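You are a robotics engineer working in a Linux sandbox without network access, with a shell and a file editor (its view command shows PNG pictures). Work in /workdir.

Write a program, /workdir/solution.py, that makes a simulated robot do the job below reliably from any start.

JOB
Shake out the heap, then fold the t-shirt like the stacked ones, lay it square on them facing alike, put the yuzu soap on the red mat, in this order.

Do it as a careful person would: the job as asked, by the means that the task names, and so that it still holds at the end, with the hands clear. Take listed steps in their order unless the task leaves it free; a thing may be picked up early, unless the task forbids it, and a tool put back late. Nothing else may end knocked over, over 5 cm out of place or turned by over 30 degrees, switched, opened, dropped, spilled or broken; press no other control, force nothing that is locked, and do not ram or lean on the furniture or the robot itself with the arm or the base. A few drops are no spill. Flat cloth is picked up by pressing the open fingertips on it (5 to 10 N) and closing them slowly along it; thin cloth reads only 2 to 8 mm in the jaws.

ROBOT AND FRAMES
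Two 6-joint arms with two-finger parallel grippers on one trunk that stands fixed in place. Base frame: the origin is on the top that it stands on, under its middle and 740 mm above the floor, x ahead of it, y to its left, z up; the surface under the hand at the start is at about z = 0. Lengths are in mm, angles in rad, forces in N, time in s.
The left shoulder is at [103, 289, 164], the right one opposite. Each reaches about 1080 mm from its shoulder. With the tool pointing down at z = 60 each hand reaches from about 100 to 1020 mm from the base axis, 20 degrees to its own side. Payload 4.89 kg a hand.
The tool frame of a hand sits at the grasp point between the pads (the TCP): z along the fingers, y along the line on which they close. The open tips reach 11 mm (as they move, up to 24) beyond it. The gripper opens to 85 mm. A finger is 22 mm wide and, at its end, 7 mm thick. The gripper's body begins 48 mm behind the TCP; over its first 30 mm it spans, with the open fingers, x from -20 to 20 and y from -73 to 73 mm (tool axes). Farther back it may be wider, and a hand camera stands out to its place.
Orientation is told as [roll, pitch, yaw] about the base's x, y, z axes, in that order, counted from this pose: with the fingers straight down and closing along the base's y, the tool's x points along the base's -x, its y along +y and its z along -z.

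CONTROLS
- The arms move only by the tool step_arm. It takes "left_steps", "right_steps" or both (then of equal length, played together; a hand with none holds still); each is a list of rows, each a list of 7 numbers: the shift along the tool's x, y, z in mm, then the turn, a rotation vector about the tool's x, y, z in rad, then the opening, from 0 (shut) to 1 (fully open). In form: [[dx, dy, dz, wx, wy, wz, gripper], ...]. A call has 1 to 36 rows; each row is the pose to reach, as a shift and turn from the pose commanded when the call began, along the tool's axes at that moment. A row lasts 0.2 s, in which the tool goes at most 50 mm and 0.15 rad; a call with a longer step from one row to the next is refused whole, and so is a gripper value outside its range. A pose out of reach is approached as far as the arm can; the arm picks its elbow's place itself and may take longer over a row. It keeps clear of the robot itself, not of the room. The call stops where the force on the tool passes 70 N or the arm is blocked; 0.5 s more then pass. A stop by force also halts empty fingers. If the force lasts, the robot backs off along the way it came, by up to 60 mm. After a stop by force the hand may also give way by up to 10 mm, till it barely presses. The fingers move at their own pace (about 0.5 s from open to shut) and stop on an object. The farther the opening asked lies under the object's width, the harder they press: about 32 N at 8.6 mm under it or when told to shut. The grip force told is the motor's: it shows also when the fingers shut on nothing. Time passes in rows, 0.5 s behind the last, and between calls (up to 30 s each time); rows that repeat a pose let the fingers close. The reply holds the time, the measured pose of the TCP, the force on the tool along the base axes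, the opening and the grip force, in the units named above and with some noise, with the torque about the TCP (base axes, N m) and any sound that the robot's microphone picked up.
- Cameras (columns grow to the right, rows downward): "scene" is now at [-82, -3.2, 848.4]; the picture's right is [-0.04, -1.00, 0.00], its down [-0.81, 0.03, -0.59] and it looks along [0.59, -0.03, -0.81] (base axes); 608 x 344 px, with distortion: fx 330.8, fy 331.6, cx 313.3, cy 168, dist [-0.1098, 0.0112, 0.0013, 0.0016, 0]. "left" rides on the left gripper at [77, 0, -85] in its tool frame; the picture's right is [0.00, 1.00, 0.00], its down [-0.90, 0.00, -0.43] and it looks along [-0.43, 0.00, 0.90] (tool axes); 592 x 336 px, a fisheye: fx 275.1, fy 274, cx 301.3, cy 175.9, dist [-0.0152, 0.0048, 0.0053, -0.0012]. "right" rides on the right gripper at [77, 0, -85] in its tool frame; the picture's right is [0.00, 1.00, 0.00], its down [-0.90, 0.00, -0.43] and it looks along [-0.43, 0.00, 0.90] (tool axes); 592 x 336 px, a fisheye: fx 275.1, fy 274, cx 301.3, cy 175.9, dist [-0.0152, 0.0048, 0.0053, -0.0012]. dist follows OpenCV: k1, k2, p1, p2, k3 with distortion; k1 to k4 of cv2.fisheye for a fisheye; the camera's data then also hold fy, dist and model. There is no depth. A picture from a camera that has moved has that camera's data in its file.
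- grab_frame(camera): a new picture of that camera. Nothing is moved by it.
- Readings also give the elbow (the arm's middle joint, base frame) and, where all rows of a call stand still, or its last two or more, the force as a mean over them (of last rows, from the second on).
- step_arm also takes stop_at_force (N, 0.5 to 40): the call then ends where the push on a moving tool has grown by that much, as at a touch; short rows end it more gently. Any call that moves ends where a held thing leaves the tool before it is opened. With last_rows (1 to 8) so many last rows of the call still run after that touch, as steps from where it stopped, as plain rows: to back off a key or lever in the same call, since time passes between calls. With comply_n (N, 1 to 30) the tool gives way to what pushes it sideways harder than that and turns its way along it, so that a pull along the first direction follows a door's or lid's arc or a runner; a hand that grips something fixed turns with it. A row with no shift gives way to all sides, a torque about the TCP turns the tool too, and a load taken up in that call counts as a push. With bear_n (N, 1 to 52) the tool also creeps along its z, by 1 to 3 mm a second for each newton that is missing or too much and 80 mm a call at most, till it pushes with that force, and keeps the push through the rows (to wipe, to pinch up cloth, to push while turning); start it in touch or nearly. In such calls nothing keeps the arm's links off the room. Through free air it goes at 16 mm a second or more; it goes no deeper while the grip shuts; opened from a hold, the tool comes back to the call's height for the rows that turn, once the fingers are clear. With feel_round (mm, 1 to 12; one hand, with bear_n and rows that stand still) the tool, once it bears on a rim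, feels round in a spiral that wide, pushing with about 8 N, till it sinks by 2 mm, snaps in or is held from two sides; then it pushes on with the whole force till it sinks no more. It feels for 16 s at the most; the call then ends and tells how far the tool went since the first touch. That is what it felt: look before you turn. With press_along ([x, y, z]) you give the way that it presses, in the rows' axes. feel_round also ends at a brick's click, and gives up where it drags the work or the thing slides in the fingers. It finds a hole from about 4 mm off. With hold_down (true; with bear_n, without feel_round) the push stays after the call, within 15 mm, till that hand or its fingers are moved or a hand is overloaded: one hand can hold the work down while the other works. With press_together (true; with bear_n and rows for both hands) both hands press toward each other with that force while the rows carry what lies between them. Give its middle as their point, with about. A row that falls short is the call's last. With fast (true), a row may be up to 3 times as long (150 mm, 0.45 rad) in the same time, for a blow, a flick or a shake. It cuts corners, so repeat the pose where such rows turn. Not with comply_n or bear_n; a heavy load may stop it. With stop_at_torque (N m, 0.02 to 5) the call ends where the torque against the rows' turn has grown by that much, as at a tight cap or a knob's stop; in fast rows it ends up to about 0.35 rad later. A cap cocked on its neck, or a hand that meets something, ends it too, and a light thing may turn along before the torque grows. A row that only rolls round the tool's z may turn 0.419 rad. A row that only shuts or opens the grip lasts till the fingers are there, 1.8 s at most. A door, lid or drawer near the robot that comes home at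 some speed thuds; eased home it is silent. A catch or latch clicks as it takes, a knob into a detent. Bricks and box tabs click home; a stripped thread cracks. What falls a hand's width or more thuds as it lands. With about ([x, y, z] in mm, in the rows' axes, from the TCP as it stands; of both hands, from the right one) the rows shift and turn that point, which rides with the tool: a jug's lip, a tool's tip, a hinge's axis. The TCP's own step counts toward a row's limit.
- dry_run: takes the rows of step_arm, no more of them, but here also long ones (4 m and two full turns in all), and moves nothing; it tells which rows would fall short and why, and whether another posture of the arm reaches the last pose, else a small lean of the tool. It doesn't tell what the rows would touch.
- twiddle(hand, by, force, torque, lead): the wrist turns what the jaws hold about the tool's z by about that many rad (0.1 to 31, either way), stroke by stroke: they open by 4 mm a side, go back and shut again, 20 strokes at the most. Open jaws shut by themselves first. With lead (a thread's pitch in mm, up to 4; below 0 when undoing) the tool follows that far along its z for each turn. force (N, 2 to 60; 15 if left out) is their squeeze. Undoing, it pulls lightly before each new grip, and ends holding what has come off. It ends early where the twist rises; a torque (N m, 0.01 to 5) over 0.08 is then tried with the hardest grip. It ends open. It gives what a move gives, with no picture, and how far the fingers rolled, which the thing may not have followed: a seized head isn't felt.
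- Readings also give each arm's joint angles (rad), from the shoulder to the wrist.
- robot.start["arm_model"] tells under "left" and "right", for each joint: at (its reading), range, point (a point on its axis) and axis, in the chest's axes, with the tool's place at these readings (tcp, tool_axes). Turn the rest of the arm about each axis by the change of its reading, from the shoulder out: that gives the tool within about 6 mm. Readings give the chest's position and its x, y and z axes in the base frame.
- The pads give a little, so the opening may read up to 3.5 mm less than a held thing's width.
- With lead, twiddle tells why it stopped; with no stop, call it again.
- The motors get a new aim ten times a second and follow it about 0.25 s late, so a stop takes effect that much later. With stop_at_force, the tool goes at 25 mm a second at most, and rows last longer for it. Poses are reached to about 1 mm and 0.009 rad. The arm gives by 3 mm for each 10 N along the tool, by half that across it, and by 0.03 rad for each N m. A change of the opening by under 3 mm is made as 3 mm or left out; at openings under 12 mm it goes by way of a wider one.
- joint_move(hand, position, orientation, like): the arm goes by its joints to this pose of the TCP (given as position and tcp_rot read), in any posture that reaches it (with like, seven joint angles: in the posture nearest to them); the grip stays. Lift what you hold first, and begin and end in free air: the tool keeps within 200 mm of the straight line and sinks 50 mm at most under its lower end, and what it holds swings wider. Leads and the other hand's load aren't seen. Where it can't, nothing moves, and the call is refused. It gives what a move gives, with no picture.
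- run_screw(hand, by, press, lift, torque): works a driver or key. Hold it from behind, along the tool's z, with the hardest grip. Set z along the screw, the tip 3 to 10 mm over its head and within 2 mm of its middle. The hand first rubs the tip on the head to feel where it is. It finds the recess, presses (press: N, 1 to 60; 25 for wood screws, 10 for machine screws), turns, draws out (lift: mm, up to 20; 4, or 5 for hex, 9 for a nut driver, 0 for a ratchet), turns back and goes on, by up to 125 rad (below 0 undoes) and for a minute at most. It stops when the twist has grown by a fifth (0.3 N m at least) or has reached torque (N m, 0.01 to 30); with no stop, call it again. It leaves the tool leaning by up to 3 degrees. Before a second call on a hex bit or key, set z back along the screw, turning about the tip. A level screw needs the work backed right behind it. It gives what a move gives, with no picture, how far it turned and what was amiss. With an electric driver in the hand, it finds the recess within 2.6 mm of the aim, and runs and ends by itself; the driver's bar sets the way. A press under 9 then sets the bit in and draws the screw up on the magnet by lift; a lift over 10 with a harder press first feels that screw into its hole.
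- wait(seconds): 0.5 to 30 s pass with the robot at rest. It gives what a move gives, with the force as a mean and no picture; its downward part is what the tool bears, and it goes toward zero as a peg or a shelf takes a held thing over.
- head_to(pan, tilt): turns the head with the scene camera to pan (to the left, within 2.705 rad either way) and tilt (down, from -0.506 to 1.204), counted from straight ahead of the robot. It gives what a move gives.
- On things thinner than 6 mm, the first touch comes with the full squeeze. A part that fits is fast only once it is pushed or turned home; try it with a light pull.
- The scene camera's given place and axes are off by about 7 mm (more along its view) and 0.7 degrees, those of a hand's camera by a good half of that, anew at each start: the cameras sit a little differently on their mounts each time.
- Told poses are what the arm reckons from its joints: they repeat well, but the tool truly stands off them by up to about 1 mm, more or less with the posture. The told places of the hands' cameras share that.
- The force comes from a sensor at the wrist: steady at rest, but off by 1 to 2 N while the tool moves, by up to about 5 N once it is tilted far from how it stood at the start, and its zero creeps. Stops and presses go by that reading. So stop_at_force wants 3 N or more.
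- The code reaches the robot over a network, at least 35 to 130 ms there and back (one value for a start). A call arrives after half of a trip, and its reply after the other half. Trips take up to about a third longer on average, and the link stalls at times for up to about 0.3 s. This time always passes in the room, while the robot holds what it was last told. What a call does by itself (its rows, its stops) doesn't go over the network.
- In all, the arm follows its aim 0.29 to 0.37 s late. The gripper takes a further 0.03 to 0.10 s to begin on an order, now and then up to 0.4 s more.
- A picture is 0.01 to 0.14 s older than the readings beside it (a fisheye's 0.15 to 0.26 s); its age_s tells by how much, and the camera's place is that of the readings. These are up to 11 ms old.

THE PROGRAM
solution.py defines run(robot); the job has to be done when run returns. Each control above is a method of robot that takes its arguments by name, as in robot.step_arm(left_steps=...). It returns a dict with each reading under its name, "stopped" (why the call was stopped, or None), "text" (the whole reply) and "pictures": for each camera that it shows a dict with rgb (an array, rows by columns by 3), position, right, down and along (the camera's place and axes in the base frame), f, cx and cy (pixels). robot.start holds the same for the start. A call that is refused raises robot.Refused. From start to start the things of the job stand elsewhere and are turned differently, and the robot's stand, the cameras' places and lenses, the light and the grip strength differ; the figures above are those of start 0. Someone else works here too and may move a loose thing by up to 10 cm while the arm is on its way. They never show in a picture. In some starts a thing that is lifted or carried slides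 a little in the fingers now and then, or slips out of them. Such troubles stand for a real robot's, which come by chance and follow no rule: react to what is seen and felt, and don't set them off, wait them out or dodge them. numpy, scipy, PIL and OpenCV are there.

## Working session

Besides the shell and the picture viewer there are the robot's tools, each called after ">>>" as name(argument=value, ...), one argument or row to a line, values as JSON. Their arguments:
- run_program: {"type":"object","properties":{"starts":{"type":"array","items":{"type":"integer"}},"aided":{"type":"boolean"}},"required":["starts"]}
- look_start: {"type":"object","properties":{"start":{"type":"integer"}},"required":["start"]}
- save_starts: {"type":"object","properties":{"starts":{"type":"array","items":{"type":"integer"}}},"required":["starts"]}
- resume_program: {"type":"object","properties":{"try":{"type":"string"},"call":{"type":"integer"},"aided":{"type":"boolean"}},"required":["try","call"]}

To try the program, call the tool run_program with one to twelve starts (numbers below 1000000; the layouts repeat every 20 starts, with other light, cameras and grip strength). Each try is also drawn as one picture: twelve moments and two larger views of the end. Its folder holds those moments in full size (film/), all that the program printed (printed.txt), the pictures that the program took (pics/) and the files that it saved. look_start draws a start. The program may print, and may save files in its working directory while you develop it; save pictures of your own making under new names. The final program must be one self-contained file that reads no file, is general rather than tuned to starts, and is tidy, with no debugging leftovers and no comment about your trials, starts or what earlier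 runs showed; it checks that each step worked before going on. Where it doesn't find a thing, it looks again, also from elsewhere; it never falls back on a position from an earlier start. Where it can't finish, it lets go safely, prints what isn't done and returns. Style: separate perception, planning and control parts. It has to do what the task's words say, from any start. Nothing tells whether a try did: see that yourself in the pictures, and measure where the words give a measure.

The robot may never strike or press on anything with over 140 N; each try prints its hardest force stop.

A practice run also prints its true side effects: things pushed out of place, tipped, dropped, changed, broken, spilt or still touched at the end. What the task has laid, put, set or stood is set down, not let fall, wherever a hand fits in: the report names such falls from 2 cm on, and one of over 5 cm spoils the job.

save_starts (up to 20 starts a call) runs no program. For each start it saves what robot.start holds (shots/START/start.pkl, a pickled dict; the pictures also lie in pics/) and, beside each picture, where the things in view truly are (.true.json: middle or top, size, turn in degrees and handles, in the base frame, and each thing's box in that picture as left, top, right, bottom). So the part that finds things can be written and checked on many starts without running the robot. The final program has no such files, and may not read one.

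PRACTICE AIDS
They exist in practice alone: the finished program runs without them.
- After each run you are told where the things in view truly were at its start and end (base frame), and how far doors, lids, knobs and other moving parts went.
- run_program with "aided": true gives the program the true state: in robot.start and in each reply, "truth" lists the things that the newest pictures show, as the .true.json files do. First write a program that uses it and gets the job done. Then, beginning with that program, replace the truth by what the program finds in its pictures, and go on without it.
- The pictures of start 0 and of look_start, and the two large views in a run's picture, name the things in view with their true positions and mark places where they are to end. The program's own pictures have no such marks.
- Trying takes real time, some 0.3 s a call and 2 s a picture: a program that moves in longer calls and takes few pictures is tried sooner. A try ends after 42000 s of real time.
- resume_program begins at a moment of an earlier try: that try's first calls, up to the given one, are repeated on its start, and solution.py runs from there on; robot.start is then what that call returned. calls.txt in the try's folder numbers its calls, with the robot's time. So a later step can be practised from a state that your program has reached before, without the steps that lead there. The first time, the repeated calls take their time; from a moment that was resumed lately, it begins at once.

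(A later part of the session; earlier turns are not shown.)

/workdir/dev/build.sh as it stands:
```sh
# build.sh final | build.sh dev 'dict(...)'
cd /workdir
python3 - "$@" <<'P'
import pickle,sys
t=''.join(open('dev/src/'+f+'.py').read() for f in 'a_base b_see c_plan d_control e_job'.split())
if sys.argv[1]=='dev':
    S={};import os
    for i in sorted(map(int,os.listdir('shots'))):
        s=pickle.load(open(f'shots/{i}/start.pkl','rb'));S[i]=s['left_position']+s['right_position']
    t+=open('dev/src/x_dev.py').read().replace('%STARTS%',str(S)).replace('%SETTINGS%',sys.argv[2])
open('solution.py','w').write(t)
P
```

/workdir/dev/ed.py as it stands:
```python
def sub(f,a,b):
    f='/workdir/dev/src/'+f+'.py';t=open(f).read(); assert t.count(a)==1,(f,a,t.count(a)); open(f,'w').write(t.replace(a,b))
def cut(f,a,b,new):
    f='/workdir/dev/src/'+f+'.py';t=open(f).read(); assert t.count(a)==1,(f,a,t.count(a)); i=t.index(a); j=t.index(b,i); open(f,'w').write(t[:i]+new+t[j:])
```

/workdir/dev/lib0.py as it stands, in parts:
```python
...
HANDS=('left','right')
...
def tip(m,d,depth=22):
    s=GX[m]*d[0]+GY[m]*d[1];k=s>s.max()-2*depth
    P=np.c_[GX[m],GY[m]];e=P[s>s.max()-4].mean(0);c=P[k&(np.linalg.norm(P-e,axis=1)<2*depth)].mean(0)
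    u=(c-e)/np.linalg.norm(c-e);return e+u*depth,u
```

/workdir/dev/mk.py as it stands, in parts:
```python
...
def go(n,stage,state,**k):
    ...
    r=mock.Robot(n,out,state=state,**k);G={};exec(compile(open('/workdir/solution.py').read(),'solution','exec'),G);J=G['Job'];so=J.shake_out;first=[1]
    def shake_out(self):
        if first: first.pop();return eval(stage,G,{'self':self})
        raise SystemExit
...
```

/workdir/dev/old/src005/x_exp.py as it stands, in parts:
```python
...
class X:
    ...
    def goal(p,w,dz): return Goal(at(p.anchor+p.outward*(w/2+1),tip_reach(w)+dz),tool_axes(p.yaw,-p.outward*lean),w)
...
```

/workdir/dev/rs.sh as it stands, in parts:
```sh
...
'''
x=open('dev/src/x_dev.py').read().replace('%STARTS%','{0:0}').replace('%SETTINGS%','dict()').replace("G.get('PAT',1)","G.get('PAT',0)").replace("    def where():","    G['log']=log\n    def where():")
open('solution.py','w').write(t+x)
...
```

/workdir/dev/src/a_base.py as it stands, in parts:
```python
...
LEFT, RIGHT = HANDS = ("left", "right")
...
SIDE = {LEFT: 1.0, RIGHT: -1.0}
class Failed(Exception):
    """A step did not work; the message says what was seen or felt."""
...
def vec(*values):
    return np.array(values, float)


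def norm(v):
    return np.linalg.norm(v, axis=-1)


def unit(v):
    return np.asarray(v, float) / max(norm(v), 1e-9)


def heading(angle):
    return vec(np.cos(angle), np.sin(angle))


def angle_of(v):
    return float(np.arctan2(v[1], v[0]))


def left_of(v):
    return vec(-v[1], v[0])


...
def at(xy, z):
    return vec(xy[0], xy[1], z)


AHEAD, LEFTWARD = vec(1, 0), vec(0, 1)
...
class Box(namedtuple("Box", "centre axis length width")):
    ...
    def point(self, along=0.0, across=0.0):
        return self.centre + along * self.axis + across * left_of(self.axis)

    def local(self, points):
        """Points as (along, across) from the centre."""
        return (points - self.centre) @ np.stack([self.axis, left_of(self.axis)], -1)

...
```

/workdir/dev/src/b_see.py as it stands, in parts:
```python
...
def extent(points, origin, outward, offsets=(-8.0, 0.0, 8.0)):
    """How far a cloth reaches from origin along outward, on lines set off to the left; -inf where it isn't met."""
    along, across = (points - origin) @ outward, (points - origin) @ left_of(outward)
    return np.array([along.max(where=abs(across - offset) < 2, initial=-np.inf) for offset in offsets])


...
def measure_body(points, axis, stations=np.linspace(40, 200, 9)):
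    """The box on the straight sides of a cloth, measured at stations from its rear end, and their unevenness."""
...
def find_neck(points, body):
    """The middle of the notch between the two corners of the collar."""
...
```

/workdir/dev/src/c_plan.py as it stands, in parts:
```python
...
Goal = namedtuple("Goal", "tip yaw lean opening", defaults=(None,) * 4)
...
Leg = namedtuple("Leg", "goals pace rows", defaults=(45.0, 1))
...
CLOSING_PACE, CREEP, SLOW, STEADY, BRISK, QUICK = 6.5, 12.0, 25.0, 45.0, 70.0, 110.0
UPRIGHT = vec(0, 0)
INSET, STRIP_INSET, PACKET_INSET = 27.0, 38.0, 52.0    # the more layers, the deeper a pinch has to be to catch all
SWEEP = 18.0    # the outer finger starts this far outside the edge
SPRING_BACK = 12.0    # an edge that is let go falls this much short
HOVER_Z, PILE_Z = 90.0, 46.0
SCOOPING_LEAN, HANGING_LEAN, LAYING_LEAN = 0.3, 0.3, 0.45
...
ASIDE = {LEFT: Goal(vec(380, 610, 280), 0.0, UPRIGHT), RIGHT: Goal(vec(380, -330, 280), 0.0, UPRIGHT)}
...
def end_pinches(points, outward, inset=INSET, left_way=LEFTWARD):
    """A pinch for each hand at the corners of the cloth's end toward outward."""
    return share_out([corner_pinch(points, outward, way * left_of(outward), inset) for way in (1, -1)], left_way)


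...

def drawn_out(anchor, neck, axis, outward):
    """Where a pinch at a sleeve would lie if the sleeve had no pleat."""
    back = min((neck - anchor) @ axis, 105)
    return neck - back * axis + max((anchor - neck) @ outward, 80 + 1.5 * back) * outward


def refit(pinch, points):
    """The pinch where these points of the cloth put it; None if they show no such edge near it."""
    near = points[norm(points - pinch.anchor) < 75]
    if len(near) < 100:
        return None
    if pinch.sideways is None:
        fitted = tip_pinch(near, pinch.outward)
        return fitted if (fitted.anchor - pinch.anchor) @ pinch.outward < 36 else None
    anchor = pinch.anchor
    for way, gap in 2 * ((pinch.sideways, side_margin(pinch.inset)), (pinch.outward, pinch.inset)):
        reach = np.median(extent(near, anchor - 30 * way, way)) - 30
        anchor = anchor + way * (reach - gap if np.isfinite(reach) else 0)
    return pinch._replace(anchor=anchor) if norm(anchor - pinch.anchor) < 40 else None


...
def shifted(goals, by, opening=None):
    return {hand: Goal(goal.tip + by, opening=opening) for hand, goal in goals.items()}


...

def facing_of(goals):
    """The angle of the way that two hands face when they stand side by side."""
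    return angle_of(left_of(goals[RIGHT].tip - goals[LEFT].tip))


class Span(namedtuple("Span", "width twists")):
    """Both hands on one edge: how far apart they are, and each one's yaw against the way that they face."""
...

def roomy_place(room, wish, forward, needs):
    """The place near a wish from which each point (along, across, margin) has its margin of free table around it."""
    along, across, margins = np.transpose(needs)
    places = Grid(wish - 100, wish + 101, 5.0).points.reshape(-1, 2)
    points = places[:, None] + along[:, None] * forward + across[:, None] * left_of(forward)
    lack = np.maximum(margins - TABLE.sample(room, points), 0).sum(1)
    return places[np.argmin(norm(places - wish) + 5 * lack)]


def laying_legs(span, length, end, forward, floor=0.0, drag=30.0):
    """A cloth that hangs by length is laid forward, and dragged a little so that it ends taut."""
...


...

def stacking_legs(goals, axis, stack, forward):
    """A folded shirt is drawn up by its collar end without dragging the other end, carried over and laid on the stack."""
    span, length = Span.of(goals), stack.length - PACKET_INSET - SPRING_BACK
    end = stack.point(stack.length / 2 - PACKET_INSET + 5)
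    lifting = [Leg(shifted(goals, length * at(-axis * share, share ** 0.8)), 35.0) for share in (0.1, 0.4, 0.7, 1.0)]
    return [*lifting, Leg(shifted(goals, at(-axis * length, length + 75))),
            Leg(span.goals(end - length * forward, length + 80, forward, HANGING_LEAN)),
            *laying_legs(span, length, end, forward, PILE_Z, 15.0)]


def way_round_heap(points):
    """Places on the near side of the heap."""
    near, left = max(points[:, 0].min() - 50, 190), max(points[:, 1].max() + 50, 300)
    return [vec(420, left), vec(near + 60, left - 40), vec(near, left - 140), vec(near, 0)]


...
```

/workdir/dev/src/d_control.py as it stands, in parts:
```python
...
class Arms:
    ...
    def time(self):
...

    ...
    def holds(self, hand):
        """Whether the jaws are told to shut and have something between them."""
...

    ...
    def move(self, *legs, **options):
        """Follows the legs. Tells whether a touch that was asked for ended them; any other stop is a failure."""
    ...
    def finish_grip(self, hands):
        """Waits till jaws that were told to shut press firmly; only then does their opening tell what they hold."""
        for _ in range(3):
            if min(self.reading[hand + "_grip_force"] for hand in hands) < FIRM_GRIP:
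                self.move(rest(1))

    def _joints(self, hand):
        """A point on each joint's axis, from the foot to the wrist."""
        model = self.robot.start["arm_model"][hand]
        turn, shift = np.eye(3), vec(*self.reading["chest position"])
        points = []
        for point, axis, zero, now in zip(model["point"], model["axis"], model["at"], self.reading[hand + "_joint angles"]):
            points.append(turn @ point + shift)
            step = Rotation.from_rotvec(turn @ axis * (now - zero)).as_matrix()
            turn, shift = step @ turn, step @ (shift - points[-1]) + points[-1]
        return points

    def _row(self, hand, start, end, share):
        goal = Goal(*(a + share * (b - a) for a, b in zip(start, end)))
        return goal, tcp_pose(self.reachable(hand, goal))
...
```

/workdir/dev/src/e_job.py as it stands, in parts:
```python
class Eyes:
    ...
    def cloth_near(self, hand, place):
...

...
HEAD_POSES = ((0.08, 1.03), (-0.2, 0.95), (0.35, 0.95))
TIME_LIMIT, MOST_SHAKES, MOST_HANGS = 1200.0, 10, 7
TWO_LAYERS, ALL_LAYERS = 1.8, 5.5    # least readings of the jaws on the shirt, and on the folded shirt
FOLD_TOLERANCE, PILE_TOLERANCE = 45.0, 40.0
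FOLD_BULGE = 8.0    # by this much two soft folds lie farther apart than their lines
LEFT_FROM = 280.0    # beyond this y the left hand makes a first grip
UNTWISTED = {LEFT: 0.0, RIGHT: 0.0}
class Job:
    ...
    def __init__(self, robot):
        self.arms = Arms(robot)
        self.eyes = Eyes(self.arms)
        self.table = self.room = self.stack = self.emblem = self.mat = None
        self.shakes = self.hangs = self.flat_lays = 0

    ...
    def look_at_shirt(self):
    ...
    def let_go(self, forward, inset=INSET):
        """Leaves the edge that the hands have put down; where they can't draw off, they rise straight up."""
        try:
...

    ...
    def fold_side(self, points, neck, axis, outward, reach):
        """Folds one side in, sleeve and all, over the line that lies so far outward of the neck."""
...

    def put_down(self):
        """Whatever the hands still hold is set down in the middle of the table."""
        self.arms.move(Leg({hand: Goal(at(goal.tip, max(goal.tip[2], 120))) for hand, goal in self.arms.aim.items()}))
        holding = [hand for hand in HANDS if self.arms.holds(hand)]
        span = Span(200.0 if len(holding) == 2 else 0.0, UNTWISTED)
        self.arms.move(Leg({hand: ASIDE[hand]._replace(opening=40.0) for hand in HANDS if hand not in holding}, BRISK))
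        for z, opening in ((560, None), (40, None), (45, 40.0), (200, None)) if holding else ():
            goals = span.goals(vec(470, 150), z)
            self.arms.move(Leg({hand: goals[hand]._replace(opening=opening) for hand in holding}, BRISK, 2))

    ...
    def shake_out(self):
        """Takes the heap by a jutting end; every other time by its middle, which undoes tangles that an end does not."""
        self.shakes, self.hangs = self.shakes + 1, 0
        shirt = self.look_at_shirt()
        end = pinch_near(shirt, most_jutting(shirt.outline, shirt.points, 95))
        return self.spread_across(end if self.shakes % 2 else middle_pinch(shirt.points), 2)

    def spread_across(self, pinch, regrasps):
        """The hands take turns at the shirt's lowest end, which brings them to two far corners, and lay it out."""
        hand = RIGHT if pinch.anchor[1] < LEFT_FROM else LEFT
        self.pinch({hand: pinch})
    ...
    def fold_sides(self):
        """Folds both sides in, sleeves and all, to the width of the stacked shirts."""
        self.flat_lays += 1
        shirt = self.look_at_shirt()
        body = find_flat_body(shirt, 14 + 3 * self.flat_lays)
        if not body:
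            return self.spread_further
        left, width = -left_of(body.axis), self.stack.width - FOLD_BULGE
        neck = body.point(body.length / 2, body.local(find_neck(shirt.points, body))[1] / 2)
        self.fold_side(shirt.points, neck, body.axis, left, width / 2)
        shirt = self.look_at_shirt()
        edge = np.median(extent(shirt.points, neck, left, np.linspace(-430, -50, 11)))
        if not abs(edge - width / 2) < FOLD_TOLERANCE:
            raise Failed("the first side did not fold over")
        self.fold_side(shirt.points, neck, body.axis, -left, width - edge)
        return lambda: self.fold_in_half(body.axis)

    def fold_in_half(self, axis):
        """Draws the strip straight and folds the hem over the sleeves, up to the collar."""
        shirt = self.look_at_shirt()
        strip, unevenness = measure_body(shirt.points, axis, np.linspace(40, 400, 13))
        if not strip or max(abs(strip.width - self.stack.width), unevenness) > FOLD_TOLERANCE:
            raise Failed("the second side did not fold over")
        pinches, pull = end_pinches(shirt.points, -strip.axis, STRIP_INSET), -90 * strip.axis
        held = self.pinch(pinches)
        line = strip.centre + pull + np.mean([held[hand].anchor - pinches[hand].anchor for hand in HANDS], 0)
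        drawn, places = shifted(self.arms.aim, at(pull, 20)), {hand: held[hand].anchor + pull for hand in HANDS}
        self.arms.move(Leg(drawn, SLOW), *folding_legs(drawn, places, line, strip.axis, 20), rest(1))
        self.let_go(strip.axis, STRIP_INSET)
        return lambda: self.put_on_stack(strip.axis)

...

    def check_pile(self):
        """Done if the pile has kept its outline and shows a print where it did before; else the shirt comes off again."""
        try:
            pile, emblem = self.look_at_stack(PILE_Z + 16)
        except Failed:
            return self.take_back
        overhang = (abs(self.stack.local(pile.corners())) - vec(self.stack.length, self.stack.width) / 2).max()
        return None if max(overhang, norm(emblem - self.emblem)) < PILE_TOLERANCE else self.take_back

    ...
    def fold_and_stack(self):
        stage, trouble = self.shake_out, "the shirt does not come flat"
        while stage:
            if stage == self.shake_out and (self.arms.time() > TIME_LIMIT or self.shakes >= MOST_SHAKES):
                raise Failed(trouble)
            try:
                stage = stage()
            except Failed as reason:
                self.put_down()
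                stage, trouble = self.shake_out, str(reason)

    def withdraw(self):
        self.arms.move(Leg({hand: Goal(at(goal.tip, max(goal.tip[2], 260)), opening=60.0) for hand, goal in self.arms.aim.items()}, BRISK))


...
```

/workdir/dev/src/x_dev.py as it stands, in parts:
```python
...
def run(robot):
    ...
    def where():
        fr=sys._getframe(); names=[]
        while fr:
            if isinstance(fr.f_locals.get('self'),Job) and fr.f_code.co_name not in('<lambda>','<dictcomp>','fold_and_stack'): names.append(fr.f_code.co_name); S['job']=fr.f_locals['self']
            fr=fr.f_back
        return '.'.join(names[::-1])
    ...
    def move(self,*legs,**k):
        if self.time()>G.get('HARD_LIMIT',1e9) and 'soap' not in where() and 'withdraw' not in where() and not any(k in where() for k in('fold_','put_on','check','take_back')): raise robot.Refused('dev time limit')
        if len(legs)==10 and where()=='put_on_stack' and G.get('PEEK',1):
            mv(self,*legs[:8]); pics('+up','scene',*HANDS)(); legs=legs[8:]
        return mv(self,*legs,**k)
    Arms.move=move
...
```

```bash
cd /workdir/dev; python3 - <<'P'
from ed import *
sub('c_plan','27.0, 38.0, 52.0','27.0, 38.0, 55.0')
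cut('c_plan','def drawn_out','def refit','''def drawn_out(anchor, neck, axis, outward):
    """Where a pinch at a sleeve would lie if the sleeve had no pleat and a little slack."""
    back, out = min((neck - anchor) @ axis, 105), (anchor - neck) @ outward
    return neck - back * axis + np.clip(72 + 1.5 * back, out - 8, out + 25) * outward


''')
cut('c_plan','def facing_of','def roomy_place','''class Span(namedtuple("Span", "width twists skew", defaults=(0.0,))):
    """Both hands on one edge: how far apart they are, each one's yaw against the edge, and the edge's own turn."""

    @classmethod
    def of(cls, goals, forward=None):
        facing = angle_of(left_of(goals[RIGHT].tip - goals[LEFT].tip))
        return cls(norm((goals[LEFT].tip - goals[RIGHT].tip)[:2]), {hand: goals[hand].yaw - facing for hand in HANDS},
                   0.0 if forward is None else facing - angle_of(forward))

    def goals(self, middle, z, forward=AHEAD, lean=0.0):
        """The hands side by side, their tips swung back by lean."""
        facing = angle_of(forward) + self.skew
        return {hand: Goal(at(middle + SIDE[hand] * self.width / 2 * left_of(heading(facing)), z),
                           facing + self.twists[hand], -lean * forward) for hand in HANDS}


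''')
cut('c_plan','def stacking_legs','def way_round_heap','''def peeling_legs(goals, inward, length, shares):
    """The held end of a cloth is drawn up over the rest, by shares of its length, without dragging the other end."""
    return [Leg(shifted(goals, length * at(inward * share, share ** 0.8)), 35.0) for share in shares]


def stacking_legs(goals, inward, length, end, forward):
    """A folded shirt is lifted clear, carried over and laid on the stack with its other face up."""
    span = Span.of(goals, inward)
    return [*peeling_legs(goals, inward, length, (0.7, 1.0)), Leg(shifted(goals, at(inward * length, length + 75))),
            Leg(span.goals(end - length * forward, length + 80, forward, HANGING_LEAN)),
            *laying_legs(span, length, end, forward, PILE_Z, 15.0)]


''')
sub('c_plan','''SPRING_BACK = 12.0    # an edge that is let go falls this much short
''','')
sub('e_job','''TIME_LIMIT, MOST_SHAKES, MOST_HANGS = 1200.0, 10, 7
TWO_LAYERS, ALL_LAYERS = 1.8, 5.5 ''','''TIME_LIMIT, MOST_STAGES, MOST_HANGS = 1200.0, 80, 7
TWO_LAYERS, ALL_LAYERS = 1.8, 5.0 ''')
sub('e_job','''FOLD_BULGE = 8.0    # by this much two soft folds lie farther apart than their lines
''','''FOLD_BULGE = 14.0    # by this much a shirt with soft folds looks larger than their lines make it
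HEM_TUCK = 20.0    # the hem ends so far short of the collar, where it doesn't show
''')
cut('e_job','    def put_down(self):','    def shake_out','''    def lift_packet(self, pinches, length):
        """Takes the open end of the folded shirt and lifts it a little. Gives the hands' poses at the grip;
        if a layer is seen to stay behind, the end is put back instead."""
        held = self.pinch(pinches, ALL_LAYERS)
        grip, outward = dict(self.arms.aim), held[LEFT].outward
        self.arms.move(*peeling_legs(grip, -outward, length, (0.1, 0.4)))
        if all(extent(self.eyes.cloth_near(hand, pinch.anchor), pinch.anchor, outward, (-15, 0, 15)).max() < -0.25 * length
               for hand, pinch in held.items()):
            return grip
        self.arms.move(*peeling_legs(grip, -outward, length, (0.1, 0.04)))
        self.let_go(outward, STRIP_INSET)
        return None

    # The stages of the shirt's way.

    def put_down(self):
        """After a mishap, whatever the hands still hold is set down in the middle of the table."""
        self.arms.move(Leg({hand: Goal(at(goal.tip, max(goal.tip[2], 120))) for hand, goal in self.arms.aim.items()}))
        holding = [hand for hand in HANDS if self.arms.holds(hand)]
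        span = Span(200.0 if len(holding) == 2 else 0.0, UNTWISTED)
        self.arms.move(Leg({hand: ASIDE[hand]._replace(opening=40.0) for hand in HANDS if hand not in holding}, BRISK))
        for z, opening in ((560, None), (40, None), (45, 40.0), (200, None)) if holding else ():
            goals = span.goals(vec(470, 150), z)
            self.arms.move(Leg({hand: goals[hand]._replace(opening=opening) for hand in holding}, BRISK, 2))
        return self.shake_out

''')
sub('e_job','''        shirt = self.look_at_shirt()
        end = pinch_near''','''        try:
            shirt = self.look_at_shirt()
        except Failed:
            if self.carries:
                return self.take_back
            raise
        end = pinch_near''')
sub('e_job','self.shakes = self.hangs = self.flat_lays = 0','self.shakes = self.hangs = self.flat_lays = self.carries = 0')
cut('e_job','        left, width = -left_of(body.axis)','    def fold_in_half','''        neck = find_neck(shirt.points, body)
        axis = unit(neck - body.point(-body.length / 2))
        left, width = -left_of(axis), self.stack.width - FOLD_BULGE
        self.fold_side(shirt.points, neck, axis, left, width / 2)
        shirt = self.look_at_shirt()
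        edge = np.median(extent(shirt.points, neck, left, np.linspace(-430, -50, 11)))
        if not abs(edge - width / 2) < FOLD_TOLERANCE:
            raise Failed("the first side did not fold over")
        self.fold_side(shirt.points, neck, axis, -left, width - edge)
        return lambda: self.fold_in_half(axis)

''')
sub('e_job','line = strip.centre + pull +','line = strip.point(-HEM_TUCK / 2) + pull +')
cut('e_job','        shirt = self.look_at_shirt()\n        packet,','    def check_pile','''        for _ in range(3):
            shirt = self.look_at_shirt()
            packet, unevenness = measure_body(shirt.points, axis)
            if not packet or max(abs(packet.length - FOLD_BULGE - self.stack.length), unevenness) > FOLD_TOLERANCE:
                raise Failed("the shirt did not fold in half")
            pinches = end_pinches(shirt.points, packet.axis, PACKET_INSET)
            station = packet.local(pinches[LEFT].anchor / 2 + pinches[RIGHT].anchor / 2)[0]
            length = station + packet.length / 2 - FOLD_BULGE
            grip = self.lift_packet(pinches, length)
            if grip:
                self.carries += 1
                self.arms.move(*stacking_legs(grip, -packet.axis, length, self.stack.point(station), self.stack.axis))
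                self.let_go(self.stack.axis, PACKET_INSET)
                return self.check_pile
        raise Failed("the jaws did not get hold of all layers")

''')
cut('e_job','        while stage:','    def withdraw','''        for _ in range(MOST_STAGES):
            try:
                stage = stage()
            except Failed as reason:
                stage, trouble = self.put_down, str(reason)
            if not stage:
                return
            if stage == self.shake_out and self.arms.time() > TIME_LIMIT:
                break
        raise Failed(trouble)

''')
cut('x_dev',"        if len(legs)==10","        return mv(self","")
sub('x_dev',"G.get('PAT',1)","G.get('PAT',0)")
P
sed -i "s/.replace(\"G.get('PAT',1)\",\"G.get('PAT',0)\")//" rs.sh; cat mk.py; sed -n 1,200p mock.py | head -120
```

```text
import sys,mock,numpy as np,runpy,os,shutil,time
def go(n,stage,state,**k):
    out=f'/workdir/dev/mockout/{n}';shutil.rmtree(out,ignore_errors=True);os.makedirs(out);os.chdir(out)
    r=mock.Robot(n,out,state=state,**k);G={};exec(compile(open('/workdir/solution.py').read(),'solution','exec'),G);J=G['Job'];so=J.shake_out;first=[1]
    def shake_out(self):
        if first: first.pop();return eval(stage,G,{'self':self})
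        raise SystemExit
    if stage:J.shake_out=shake_out
    try:G['run'](r)
    except SystemExit:print('restart')
    print('mock',n,'sim %.0f'%r.t);L=r.log;print('\n'.join([l for i,l in enumerate(L) if i==0 or l[:5]!=L[i-1][:5] or int(l.split('t=')[1])-int(L[i-1].split('t=')[1])>3][:12]))
    os.system(f'grep -E "^FAILED|measure_body|= hang|Traceback" {out}/log.txt')
if __name__=='__main__':
    mode,*N=sys.argv[1:]
    for n in map(int,N):
        if mode=='heap':go(n,None,'heap')
        if mode=='hem':go(n,'self.spread_by_hem(self.look_at_shirt(),-heading(.2))',(470,120,11,n%2))
        if mode=='flat':go(n,'self.fold_sides()',(445,115,180,0))
"""cheap stand-in for the robot: ideal arms + single layer PBD cloth"""
import sys,pickle,json,time,os,numpy as np,cv2,scipy.sparse as sp
sys.path.insert(0,'/workdir/dev')
from scipy.spatial.transform import Rotation as Rot
from scipy.spatial import Delaunay
import kin,caps
from lib0 import project as proj,rpy,R0,ext
HALF=np.array([(-235,0),(-235,175),(48,175),(50,222),(140,268),(207,150),(235,60),(222,0)],float)
POLY=np.vstack([HALF,HALF[-2:0:-1]*[1,-1]])
class Refused(Exception):pass
class Cloth:
    def __init__(s):
        b=[]
        for p,q in zip(POLY,np.roll(POLY,-1,0)):
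            n=max(1,int(round(np.linalg.norm(q-p)/24)));b+=[p+(q-p)*i/n for i in range(n)]
        P32=POLY.astype(np.float32)
        for i,x in enumerate(np.arange(-214,235,21)):
            for y in np.arange(-288+12*(i%2),290,24):
                if cv2.pointPolygonTest(P32,(float(x),float(y)),True)>13:b.append((x,y))
        s.uv=np.array(b);T=Delaunay(s.uv).simplices
        s.T=T=np.array([t for t in T if cv2.pointPolygonTest(P32,tuple(map(float,s.uv[t].mean(0))),True)>1])
        E={}
        for t in T:
            for k in range(3):E.setdefault(tuple(sorted((t[k],t[(k+1)%3]))),[]).append(t[(k+2)%3])
        e=list(E);bend=[v for v in E.values() if len(v)==2]
        s.e=np.array(e+bend);s.k=np.r_[np.full(len(e),.27),np.full(len(bend),.0012)]
        m=len(s.e);s.D=sp.csr_matrix((np.r_[np.ones(m),-np.ones(m)],(np.r_[np.arange(m),np.arange(m)],np.r_[s.e[:,0],s.e[:,1]])));s.Dt=s.D.T.tocsr()
        s.L=np.linalg.norm(s.D@s.uv,axis=1);s.x=np.c_[s.uv,np.zeros(len(s.uv))];s.v=s.x*0;s.stamp=np.zeros(len(s.x));s.t=0
        s.key=[np.linalg.norm(s.uv-p,axis=1).argmin() for p in[(-235,175),(-235,-175),(140,-268),(140,268),(222,0)]]
    def step(s,dur,pins,floor):
        if not pins and np.abs(s.v).max()<4:return
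        n=int(dur/0.00125);dt=dur/n;x,v=s.x,s.v;fl=floor(x);st=[x[i].copy() for i,_ in pins]
        for it in range(n):
            v[:,2]-=9810*dt;v*=1-2.5*dt;y=x+v*dt
            for _ in range(2):
                d=s.D@y;l=np.sqrt((d*d).sum(1))+1e-9;y-=s.Dt@(d*(s.k*(1-s.L/l))[:,None])
                for (i,p),a in zip(pins,st):y[i]=a+(p-a)*(it+1)/n
            pen=np.maximum(fl-y[:,2],0);y[:,2]+=np.minimum(pen,.3);sl=y[:,:2]-x[:,:2]
            y[:,:2]-=sl*np.minimum(1,.7*np.minimum(pen,.02)/(np.sqrt((sl*sl).sum(1))+1e-9))[:,None]
            v=(y-x)/dt;x=y
        s.x,s.v=x,v;s.t+=dur;s.stamp[x[:,2]>fl+8]=s.t
class Robot:
    Refused=Refused
    def __init__(s,n,out=None,state='heap',slip=0.,miss=0.,seed=0):
        s.rng=np.random.default_rng(n+1000*seed);s.out=out;s.k=0;s.t=0;s.slip=slip;s.miss=miss;s.log=[]
        st=pickle.load(open(f'/workdir/shots/{n%20}/start.pkl','rb'));s.st=st;T={}
        for c in['scene','left','right']:
            for t in json.load(open(f'/workdir/shots/{n%20}/pics/000_{c}.true.json'))['things']:T[t['name']]=t
        s.soap=np.array(T['yuzu soap']['centre']);s.soapR=Rot.from_euler('z',T['yuzu soap']['yaw'],degrees=True).as_matrix();s.soapheld=None
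        a=np.radians(T['red mat']['yaw']);s.U=np.array([[np.cos(a),np.sin(a)],[-np.sin(a),np.cos(a)]]);s.mat=np.array(T['red mat']['top'][:2])
        s.P={h:np.array(st[h+'_position']) for h in('left','right')};s.R={h:rpy(*st[h+'_tcp_rot']) for h in s.P};s.g={h:1. for h in s.P};s.hold={h:None for h in s.P}
        s.q={h:kin.ik(h,s.P[h],s.R[h],kin.q0(h))[0] for h in s.P};s.head=list(st['head pan, tilt']);s.F={h:np.zeros(3) for h in s.P}
        s.c=c=Cloth();ctr=np.array(T['blue t-shirt']['centre'][:2])
        if state=='heap':
            c.x=c.x@Rot.from_euler('z',s.rng.uniform(0,6.3)).as_matrix().T+[*ctr,0];i=np.array([s.rng.integers(len(c.x))]);p=c.x[i].copy()
            for k in range(30):c.step(.1,[(i,p+(np.r_[ctr,650]-p)*min(1,k/15))],lambda x:0*x[:,0])
            for k in range(26):c.step(.1,[(i,np.array([[*(ctr+25*np.array([np.cos(k*.7),np.sin(k*.7)])),650-k*25]]))],lambda x:0*x[:,0])
            for k in range(8):c.step(.1,[],lambda x:0*x[:,0])
            c.x[:,:2]+=ctr-c.x[:,:2].mean(0)
        else:
            cx,cy,deg,up=state;c.x=(c.x*[1,1 if up else -1,1])@Rot.from_euler('z',deg,degrees=True).as_matrix().T+[cx,cy,0]
        c.v*=0
        s.start=s.read();s.start['arm_model']=kin.AM;s.start['pictures']={k:s.render(k) for k in('scene','left','right')}
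    def rect(s,u,v,a,b):return np.array([s.mat+np.array([u+i*a/2,v+j*b/2])@s.U for i,j in[(1,1),(1,-1),(-1,-1),(-1,1)]])
    def floor(s,x):
        q=(x[:,:2]-s.mat)@s.U.T
        return np.where((abs(q[:,0]+178)<110)&(abs(q[:,1])<122),46.,0.)
    def read(s,stopped=None,note=''):
        r={'stopped':stopped,'text':note+'time_s','time_s':round(s.t,1),'pictures':{},'chest position':[0,0,164.],'head pan, tilt':s.head}
        for h in s.P:
            w=85*s.g[h]
            if s.hold[h] is not None:w=max(w,6.)
            if s.soapheld and s.soapheld[0]==h:w=37.
            q=s.q[h];r.update({h+'_position':s.P[h].tolist(),h+'_tcp_rot':Rot.from_matrix(s.R[h]@R0).as_euler('xyz').tolist(),h+'_gripper_width':w,h+'_grip_force':30. if s.g[h]<.05 else 0.,h+'_ft_force':s.F[h].tolist(),h+'_joint angles':[q[0],q[1],0,*q[2:]]})
        K=np.round(s.c.x[s.c.key]).tolist()
        r['truth']=[{'name':'blue t-shirt','centre':s.c.x.mean(0).tolist(),'own_corners':K[:4],'neck':K[4],'lies_open':0},{'name':'yuzu soap','centre':s.soap.tolist(),'yaw':np.degrees(np.arctan2(s.soapR[1,0],s.soapR[0,0]))},{'name':'red mat','top':[*s.mat,6],'yaw':np.degrees(np.arctan2(s.U[0,1],s.U[0,0]))}]
        return r
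    def tension(s):
        if any(v is None for v in s.hold.values()):return 0
        a,b=s.hold['left'][0],s.hold['right'][0]
        return max(0,np.linalg.norm(s.P['left']-s.P['right'])-np.linalg.norm(s.c.uv[a].mean(0)-s.c.uv[b].mean(0)))*.8
    def sim(s,dur):
        s.t+=dur;pins=[(v[0],s.P[h]+v[1]@s.R[h].T) for h,v in s.hold.items() if v is not None]
        s.c.step(dur,pins,s.floor)
        if s.soapheld:h,p,R=s.soapheld;s.soap=s.P[h]+s.R[h]@p;s.soapR=s.R[h]@R
    def poses(s,k):
        out={}
        for h in s.P:
            if k.get(h+'_steps'):out[h]=[(s.P[h]+s.R[h]@np.array(r[:3]),s.R[h]@Rot.from_rotvec(r[3:6]).as_matrix(),r[6]) for r in k[h+'_steps']]
        return out
    def _dry_run(s,**k):
        W=s.poses(k);cur={h:(s.P[h],s.R[h]) for h in s.P};q=dict(s.q);s.t+=.1
        for i in range(len(next(iter(W.values())))):
            n=4;new=dict(cur)
            for j in range(1,n+1):
                for h in W:
                    P,R=cur[h];new[h]=(P+(W[h][i][0]-P)*j/n,R@Rot.from_rotvec(Rot.from_matrix(R.T@W[h][i][1]).as_rotvec()*j/n).as_matrix())
                    q[h],e,a=kin.ik(h,*new[h],q[h])
                    if e>3 or a>.03:return{'text':h+' hand would fall short'}
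                if caps.clear(new)<0:return{'text':'hand would fall short'}
            cur=new
        return{'text':'ok'}
    def step_arm(s,fast=False,stop_at_force=None,bear_n=None,**k):
        W=s.poses(k);n=len(next(iter(W.values())));m=3 if fast else 1;stop=None;note=''
        if not 1<=n<=36 or any(len(w)!=n for w in W.values()) or (fast and bear_n):raise Refused('rows')
        for h,w in W.items():
            last=(s.P[h],s.R[h])
            for p,R,g in w:
                if np.linalg.norm(p-last[0])>50*m or Rot.from_matrix(last[1].T@R).magnitude()>.15*m or not 0<=g<=1:raise Refused('row steps farther than a row can')
                last=(p,R)
        worst=99
        for i in range(n):
            sub=max(1,int(max(np.linalg.norm(W[h][i][0]-s.P[h]) for h in W)/5)) if stop_at_force else 1;A=dict(s.P)
            for j in range(1,sub+1):
                for h in W:
                    p,R,g=W[h][i];p=A[h]+(p-A[h])*j/sub;low=ext(85*g)*-R[2,2]+s.floor(p[None])[0]
                    if s.soapheld and s.soapheld[0]==h:low=max(low,s.P[h][2]-s.soap[2]+12+(6 if np.linalg.norm(p[:2]-s.mat)<60 else 0))
                    if bear_n:p=np.r_[p[:2],low]
                    s.F[h]=np.array([0,0,max(0,low-p[2])*3.3])
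                    if s.F[h][2]>40:s.log.append(f'PRESS {h} {s.F[h][2]:.0f} t={s.t:.0f}')
```

```bash
cd /workdir/dev; sh build.sh dev 'dict(FOLD_TOLERANCE=100)'; (timeout 500 python3 mk.py flat 1 & timeout 500 python3 mk.py flat 6; wait) 2>&1 | cut -c1-200; grep -A40 "put_on_stack.look_at_shirt" mockout/1/log.txt | cut -c1-170 | head -50
```

```text
= measure_body (([446.24 114.98] [-1.  0.] 462.64 350.00) 2.50)
= measure_body (([445.76  96.94] [-1.   -0.04] 463.96 195.24) 37.47)
= measure_body (([398.71  98.75] [-1.  0.] 247.39 205.00) 42.51)
= measure_body (([404.81  92.79] [-1.   -0.05] 249.81 205.24) 45.07)
= measure_body (([413.15  97.59] [-1.   -0.06] 251.25 197.75) 52.43)
FAILED put_on_stack the jaws did not get hold of all layers
restart
mock 6 sim 127

= measure_body (([446.62 115.14] [-1.   -0.01] 466.20 350.03) 4.98)
= measure_body (([446.02 103.89] [-1.   -0.02] 463.12 185.06) 45.04)
= measure_body (([393.81 106.57] [-1.    0.01] 252.70 200.03) 32.48)
= measure_body (([401.14 106.88] [-1.    0.01] 251.38 215.04) 20.00)
= measure_body (([410.64 103.31] [-1.   -0.02] 252.27 207.56) 22.54)
FAILED put_on_stack the jaws did not get hold of all layers
restart
mock 1 sim 124

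  t=77.3 real=6 put_on_stack.look_at_shirt l:[400. 340. 423.] F[0. 0. 0.] w30.000000000000004 g0 r:[ 400. -130.  423.] F[0. 0. 0.] w30.000000000000004 g0 
PIC d036_put_on_stack.look_at_shirt_scene 0 [[271.0, 135.0, 0.0], [276.0, 63.0, 0.0], [387.0, 62.0, 0.0], [392.0, 110.0, 0.0]] [313.0, 120.0, 0.0]
= measure_body (([393.81 106.57] [-1.    0.01] 252.70 200.03) 32.48)
= end_pinches {l:([324.99 183.  ] [-1.    0.01] [0.01 1.  ] 55.00) r:([327.5  29.5] [-1.    0.01] [-0.01 -1.  ] 55.00)}
  t=79.8 real=6 put_on_stack.lift_packet.pinch l:[287. 183. 105.] F[0. 0. 0.] w73.0 g0 r:[290.  30. 105.] F[0. 0. 0.] w73.0 g0 
PIC d037_put_on_stack.lift_packet.pinch_left
= refit [324.99 183.  ] -> [ 0.55 -7.49]
PIC d038_put_on_stack.lift_packet.pinch_right
= refit [327.5  29.5] -> [-1.01  3.49]
  t=81.6 real=6 put_on_stack.lift_packet.pinch l:[288. 176.  16.] F[0. 0. 0.] w73.0 g0 r:[289.  33.  16.] F[0. 0. 0.] w73.0 g0 
= tip_height 1.50
= tip_height 1.50
  t=84.8 real=7 put_on_stack.lift_packet.pinch l:[323. 176.  24.] F[0. 0. 0.] w6.0 g30 r:[324.  33.  24.] F[0. 0. 0.] w6.0 g30 
PIC d039_put_on_stack.lift_packet+held_left
PIC d040_put_on_stack.lift_packet+held_right
  t=86.4 real=7 put_on_stack.lift_packet l:[395. 175. 110.] F[0. 0. 0.] w6.0 g30 r:[396.  32. 110.] F[0. 0. 0.] w6.0 g30 
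PIC d041_put_on_stack.lift_packet.<genexpr>_left
  t=87.9 real=7 put_on_stack.lift_packet l:[331. 175.  38.] F[0. 0. 0.] w6.0 g30 r:[332.  33.  38.] F[0. 0. 0.] w6.0 g30 
PIC d042_put_on_stack.lift_packet.let_go+down_scene 0 [[309.0, 166.0, 0.0], [294.0, 63.0, 0.0], [484.0, 142.0, 0.0], [399.0, 112.0, 0.0]] [325.0, 120.0, 15.0]
PIC d043_put_on_stack.lift_packet.let_go+down_left
PIC d044_put_on_stack.lift_packet.let_go+down_right
  t=90.6 real=8 put_on_stack.lift_packet.let_go l:[286. 176. 147.] F[0. 0. 0.] w30.000000000000004 g0 r:[287.  33. 147.] F[0. 0. 0.] w30.000000000000004 g0 
  t=92.4 real=8 put_on_stack.look_at_shirt l:[400. 340. 423.] F[0. 0. 0.] w30.000000000000004 g0 r:[ 400. -130.  423.] F[0. 0. 0.] w30.000000000000004 g0 
PIC d045_put_on_stack.look_at_shirt_scene 0 [[304.0, 176.0, 0.0], [277.0, 36.0, 0.0], [479.0, 142.0, 0.0], [399.0, 112.0, 0.0]] [318.0, 118.0, 0.0]
= measure_body (([401.14 106.88] [-1.    0.01] 251.38 215.04) 20.00)
= end_pinches {l:([334.92 195.41] [-1.    0.01] [0.01 1.  ] 55.00) r:([330.  22.] [-1.    0.01] [-0.01 -1.  ] 55.00)}
  t=94.9 real=8 put_on_stack.lift_packet.pinch l:[297. 196. 105.] F[0. 0. 0.] w73.0 g0 r:[293.  22. 105.] F[0. 0. 0.] w73.0 g0 
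PIC d046_put_on_stack.lift_packet.pinch_left
= refit [334.92 195.41] -> [ 0.48 -9.  ]
PIC d047_put_on_stack.lift_packet.pinch_right
= refit [330.  22.] -> [3.48 1.99]
  t=96.7 real=8 put_on_stack.lift_packet.pinch l:[298. 187.  16.] F[0. 0. 0.] w73.0 g0 r:[296.  24.  16.] F[0. 0. 0.] w73.0 g0 
= tip_height 1.50
= tip_height 1.50
  t=99.9 real=8 put_on_stack.lift_packet.pinch l:[333. 186.  24.] F[0. 0. 0.] w6.0 g30 r:[331.  24.  24.] F[0. 0. 0.] w6.0 g30 
PIC d048_put_on_stack.lift_packet+held_left
PIC d049_put_on_stack.lift_packet+held_right
  t=101.5 real=8 put_on_stack.lift_packet l:[405. 186. 111.] F[0. 0. 0.] w6.0 g30 r:[403.  23. 111.] F[0. 0. 0.] w6.0 g30 
PIC d050_put_on_stack.lift_packet.<genexpr>_left
  t=103.0 real=9 put_on_stack.lift_packet l:[340. 186.  38.] F[0. 0. 0.] w6.0 g30 r:[339.  24.  38.] F[0. 0. 0.] w6.0 g30 
PIC d051_put_on_stack.lift_packet.let_go+down_scene 0 [[294.0, 165.0, 0.0], [360.0, 37.0, 10.0], [481.0, 149.0, 0.0], [400.0, 130.0, 0.0]] [327.0, 118.0, 0.0]
PIC d052_put_on_stack.lift_packet.let_go+down_left
PIC d053_put_on_stack.lift_packet.let_go+down_right
  t=105.7 real=9 put_on_stack.lift_packet.let_go l:[296. 187. 147.] F[0. 0. 0.] w30.000000000000004 g0 r:[294.  24. 147.] F[0. 0. 0.] w30.000000000000004 g0 
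  t=107.5 real=9 put_on_stack.look_at_shirt l:[400. 340. 423.] F[0. 0. 0.] w30.000000000000004 g0 r:[ 400. -130.  423.] F[0. 0. 0.] w30.000000000000004 g0 
PIC d054_put_on_stack.look_at_shirt_scene 0 [[293.0, 132.0, 0.0], [366.0, 26.0, 0.0], [481.0, 150.0, 0.0], [400.0, 130.0, 0.0]] [327.0, 119.0, 0.0]
= measure_body (([410.64 103.31] [-1.   -0.02] 252.27 207.56) 22.54)
= end_pinches {l:([344.94 182.99] [-1.   -0.02] [-0.02  1.  ] 55.00) r:([350.03  19.51] [-1.   -0.02] [ 0.02 -1.  ] 55.00)}
  t=110.0 real=9 put_on_stack.lift_packet.pinch l:[307. 182. 105.] F[0. 0. 0.] w73.0 g0 r:[313.  19. 105.] F[0. 0. 0.] w73.0 g0 
PIC d055_put_on_stack.lift_packet.pinch_left
```

```bash
cd /workdir/dev; sed -i "s/'<lambda>','<dictcomp>'/'<lambda>','<dictcomp>','<genexpr>','<listcomp>'/" src/x_dev.py; sh build.sh dev 'dict(FOLD_TOLERANCE=100,PILE_TOLERANCE=100)'; sed -i 's/< -0.25 \* length/< 500/' ../solution.py; timeout 500 python3 mk.py flat 1 2>&1 | cut -c1-200; tail -32 mockout/1/log.txt | cut -c1-170 | head -14; sh build.sh dev 'dict(HARD_LIMIT=300,TIME_LIMIT=200,PILE_TOLERANCE=60)'
```

```text
= measure_body (([446.62 115.14] [-1.   -0.01] 466.20 350.03) 4.98)
= measure_body (([446.02 103.89] [-1.   -0.02] 463.12 185.06) 45.04)
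= measure_body (([393.81 106.57] [-1.    0.01] 252.70 200.03) 32.48)
mock 1 sim 119

PIC d045_put_on_stack.let_go+down_right
  t=96.1 real=8 put_on_stack.let_go l:[ 567. -259.  190.] F[0. 0. 0.] w30.000000000000004 g0 r:[ 581. -397.  190.] F[0. 0. 0.] w30.000000000000004 g0 
  t=99.1 real=9 check_pile.look_at_stack l:[400. 340. 423.] F[0. 0. 0.] w30.000000000000004 g0 r:[ 444. -339.  400.] F[0. 0. 0.] w85.0 g0 
PIC d046_check_pile.look_at_stack_right
= find_mat ([ 458.37 -526.16] [1. 0.] 124.50 82.50)
= find_stack (([ 440.07 -350.53] [1.   0.09] 237.05 269.31) [ 391.27 -317.79])
  t=101.4 real=9 put_soap_on_mat.move_soap.search_soap l:[400. 340. 423.] F[0. 0. 0.] w30.000000000000004 g0 r:[ 160. -170.  274.] F[0. 0. 0.] w75.0 g0 
PIC d047_put_soap_on_mat.move_soap.search_soap_right
= find_soap ([ 159.7  -169.85] [0.45 0.89] 61.72 44.94)
PIC d048_put_soap_on_mat.move_soap.mat_right
= find_mat None
  t=103.8 real=10 put_soap_on_mat.move_soap.take_soap l:[400. 340. 423.] F[0. 0. 0.] w30.000000000000004 g0 r:[ 160. -170.  124.] F[0. 0. 0.] w75.0 g0 
PIC d049_put_soap_on_mat.move_soap.take_soap_right
= find_soap ([ 159.5 -170.5] [0.45 0.89] 67.08 40.92)
```

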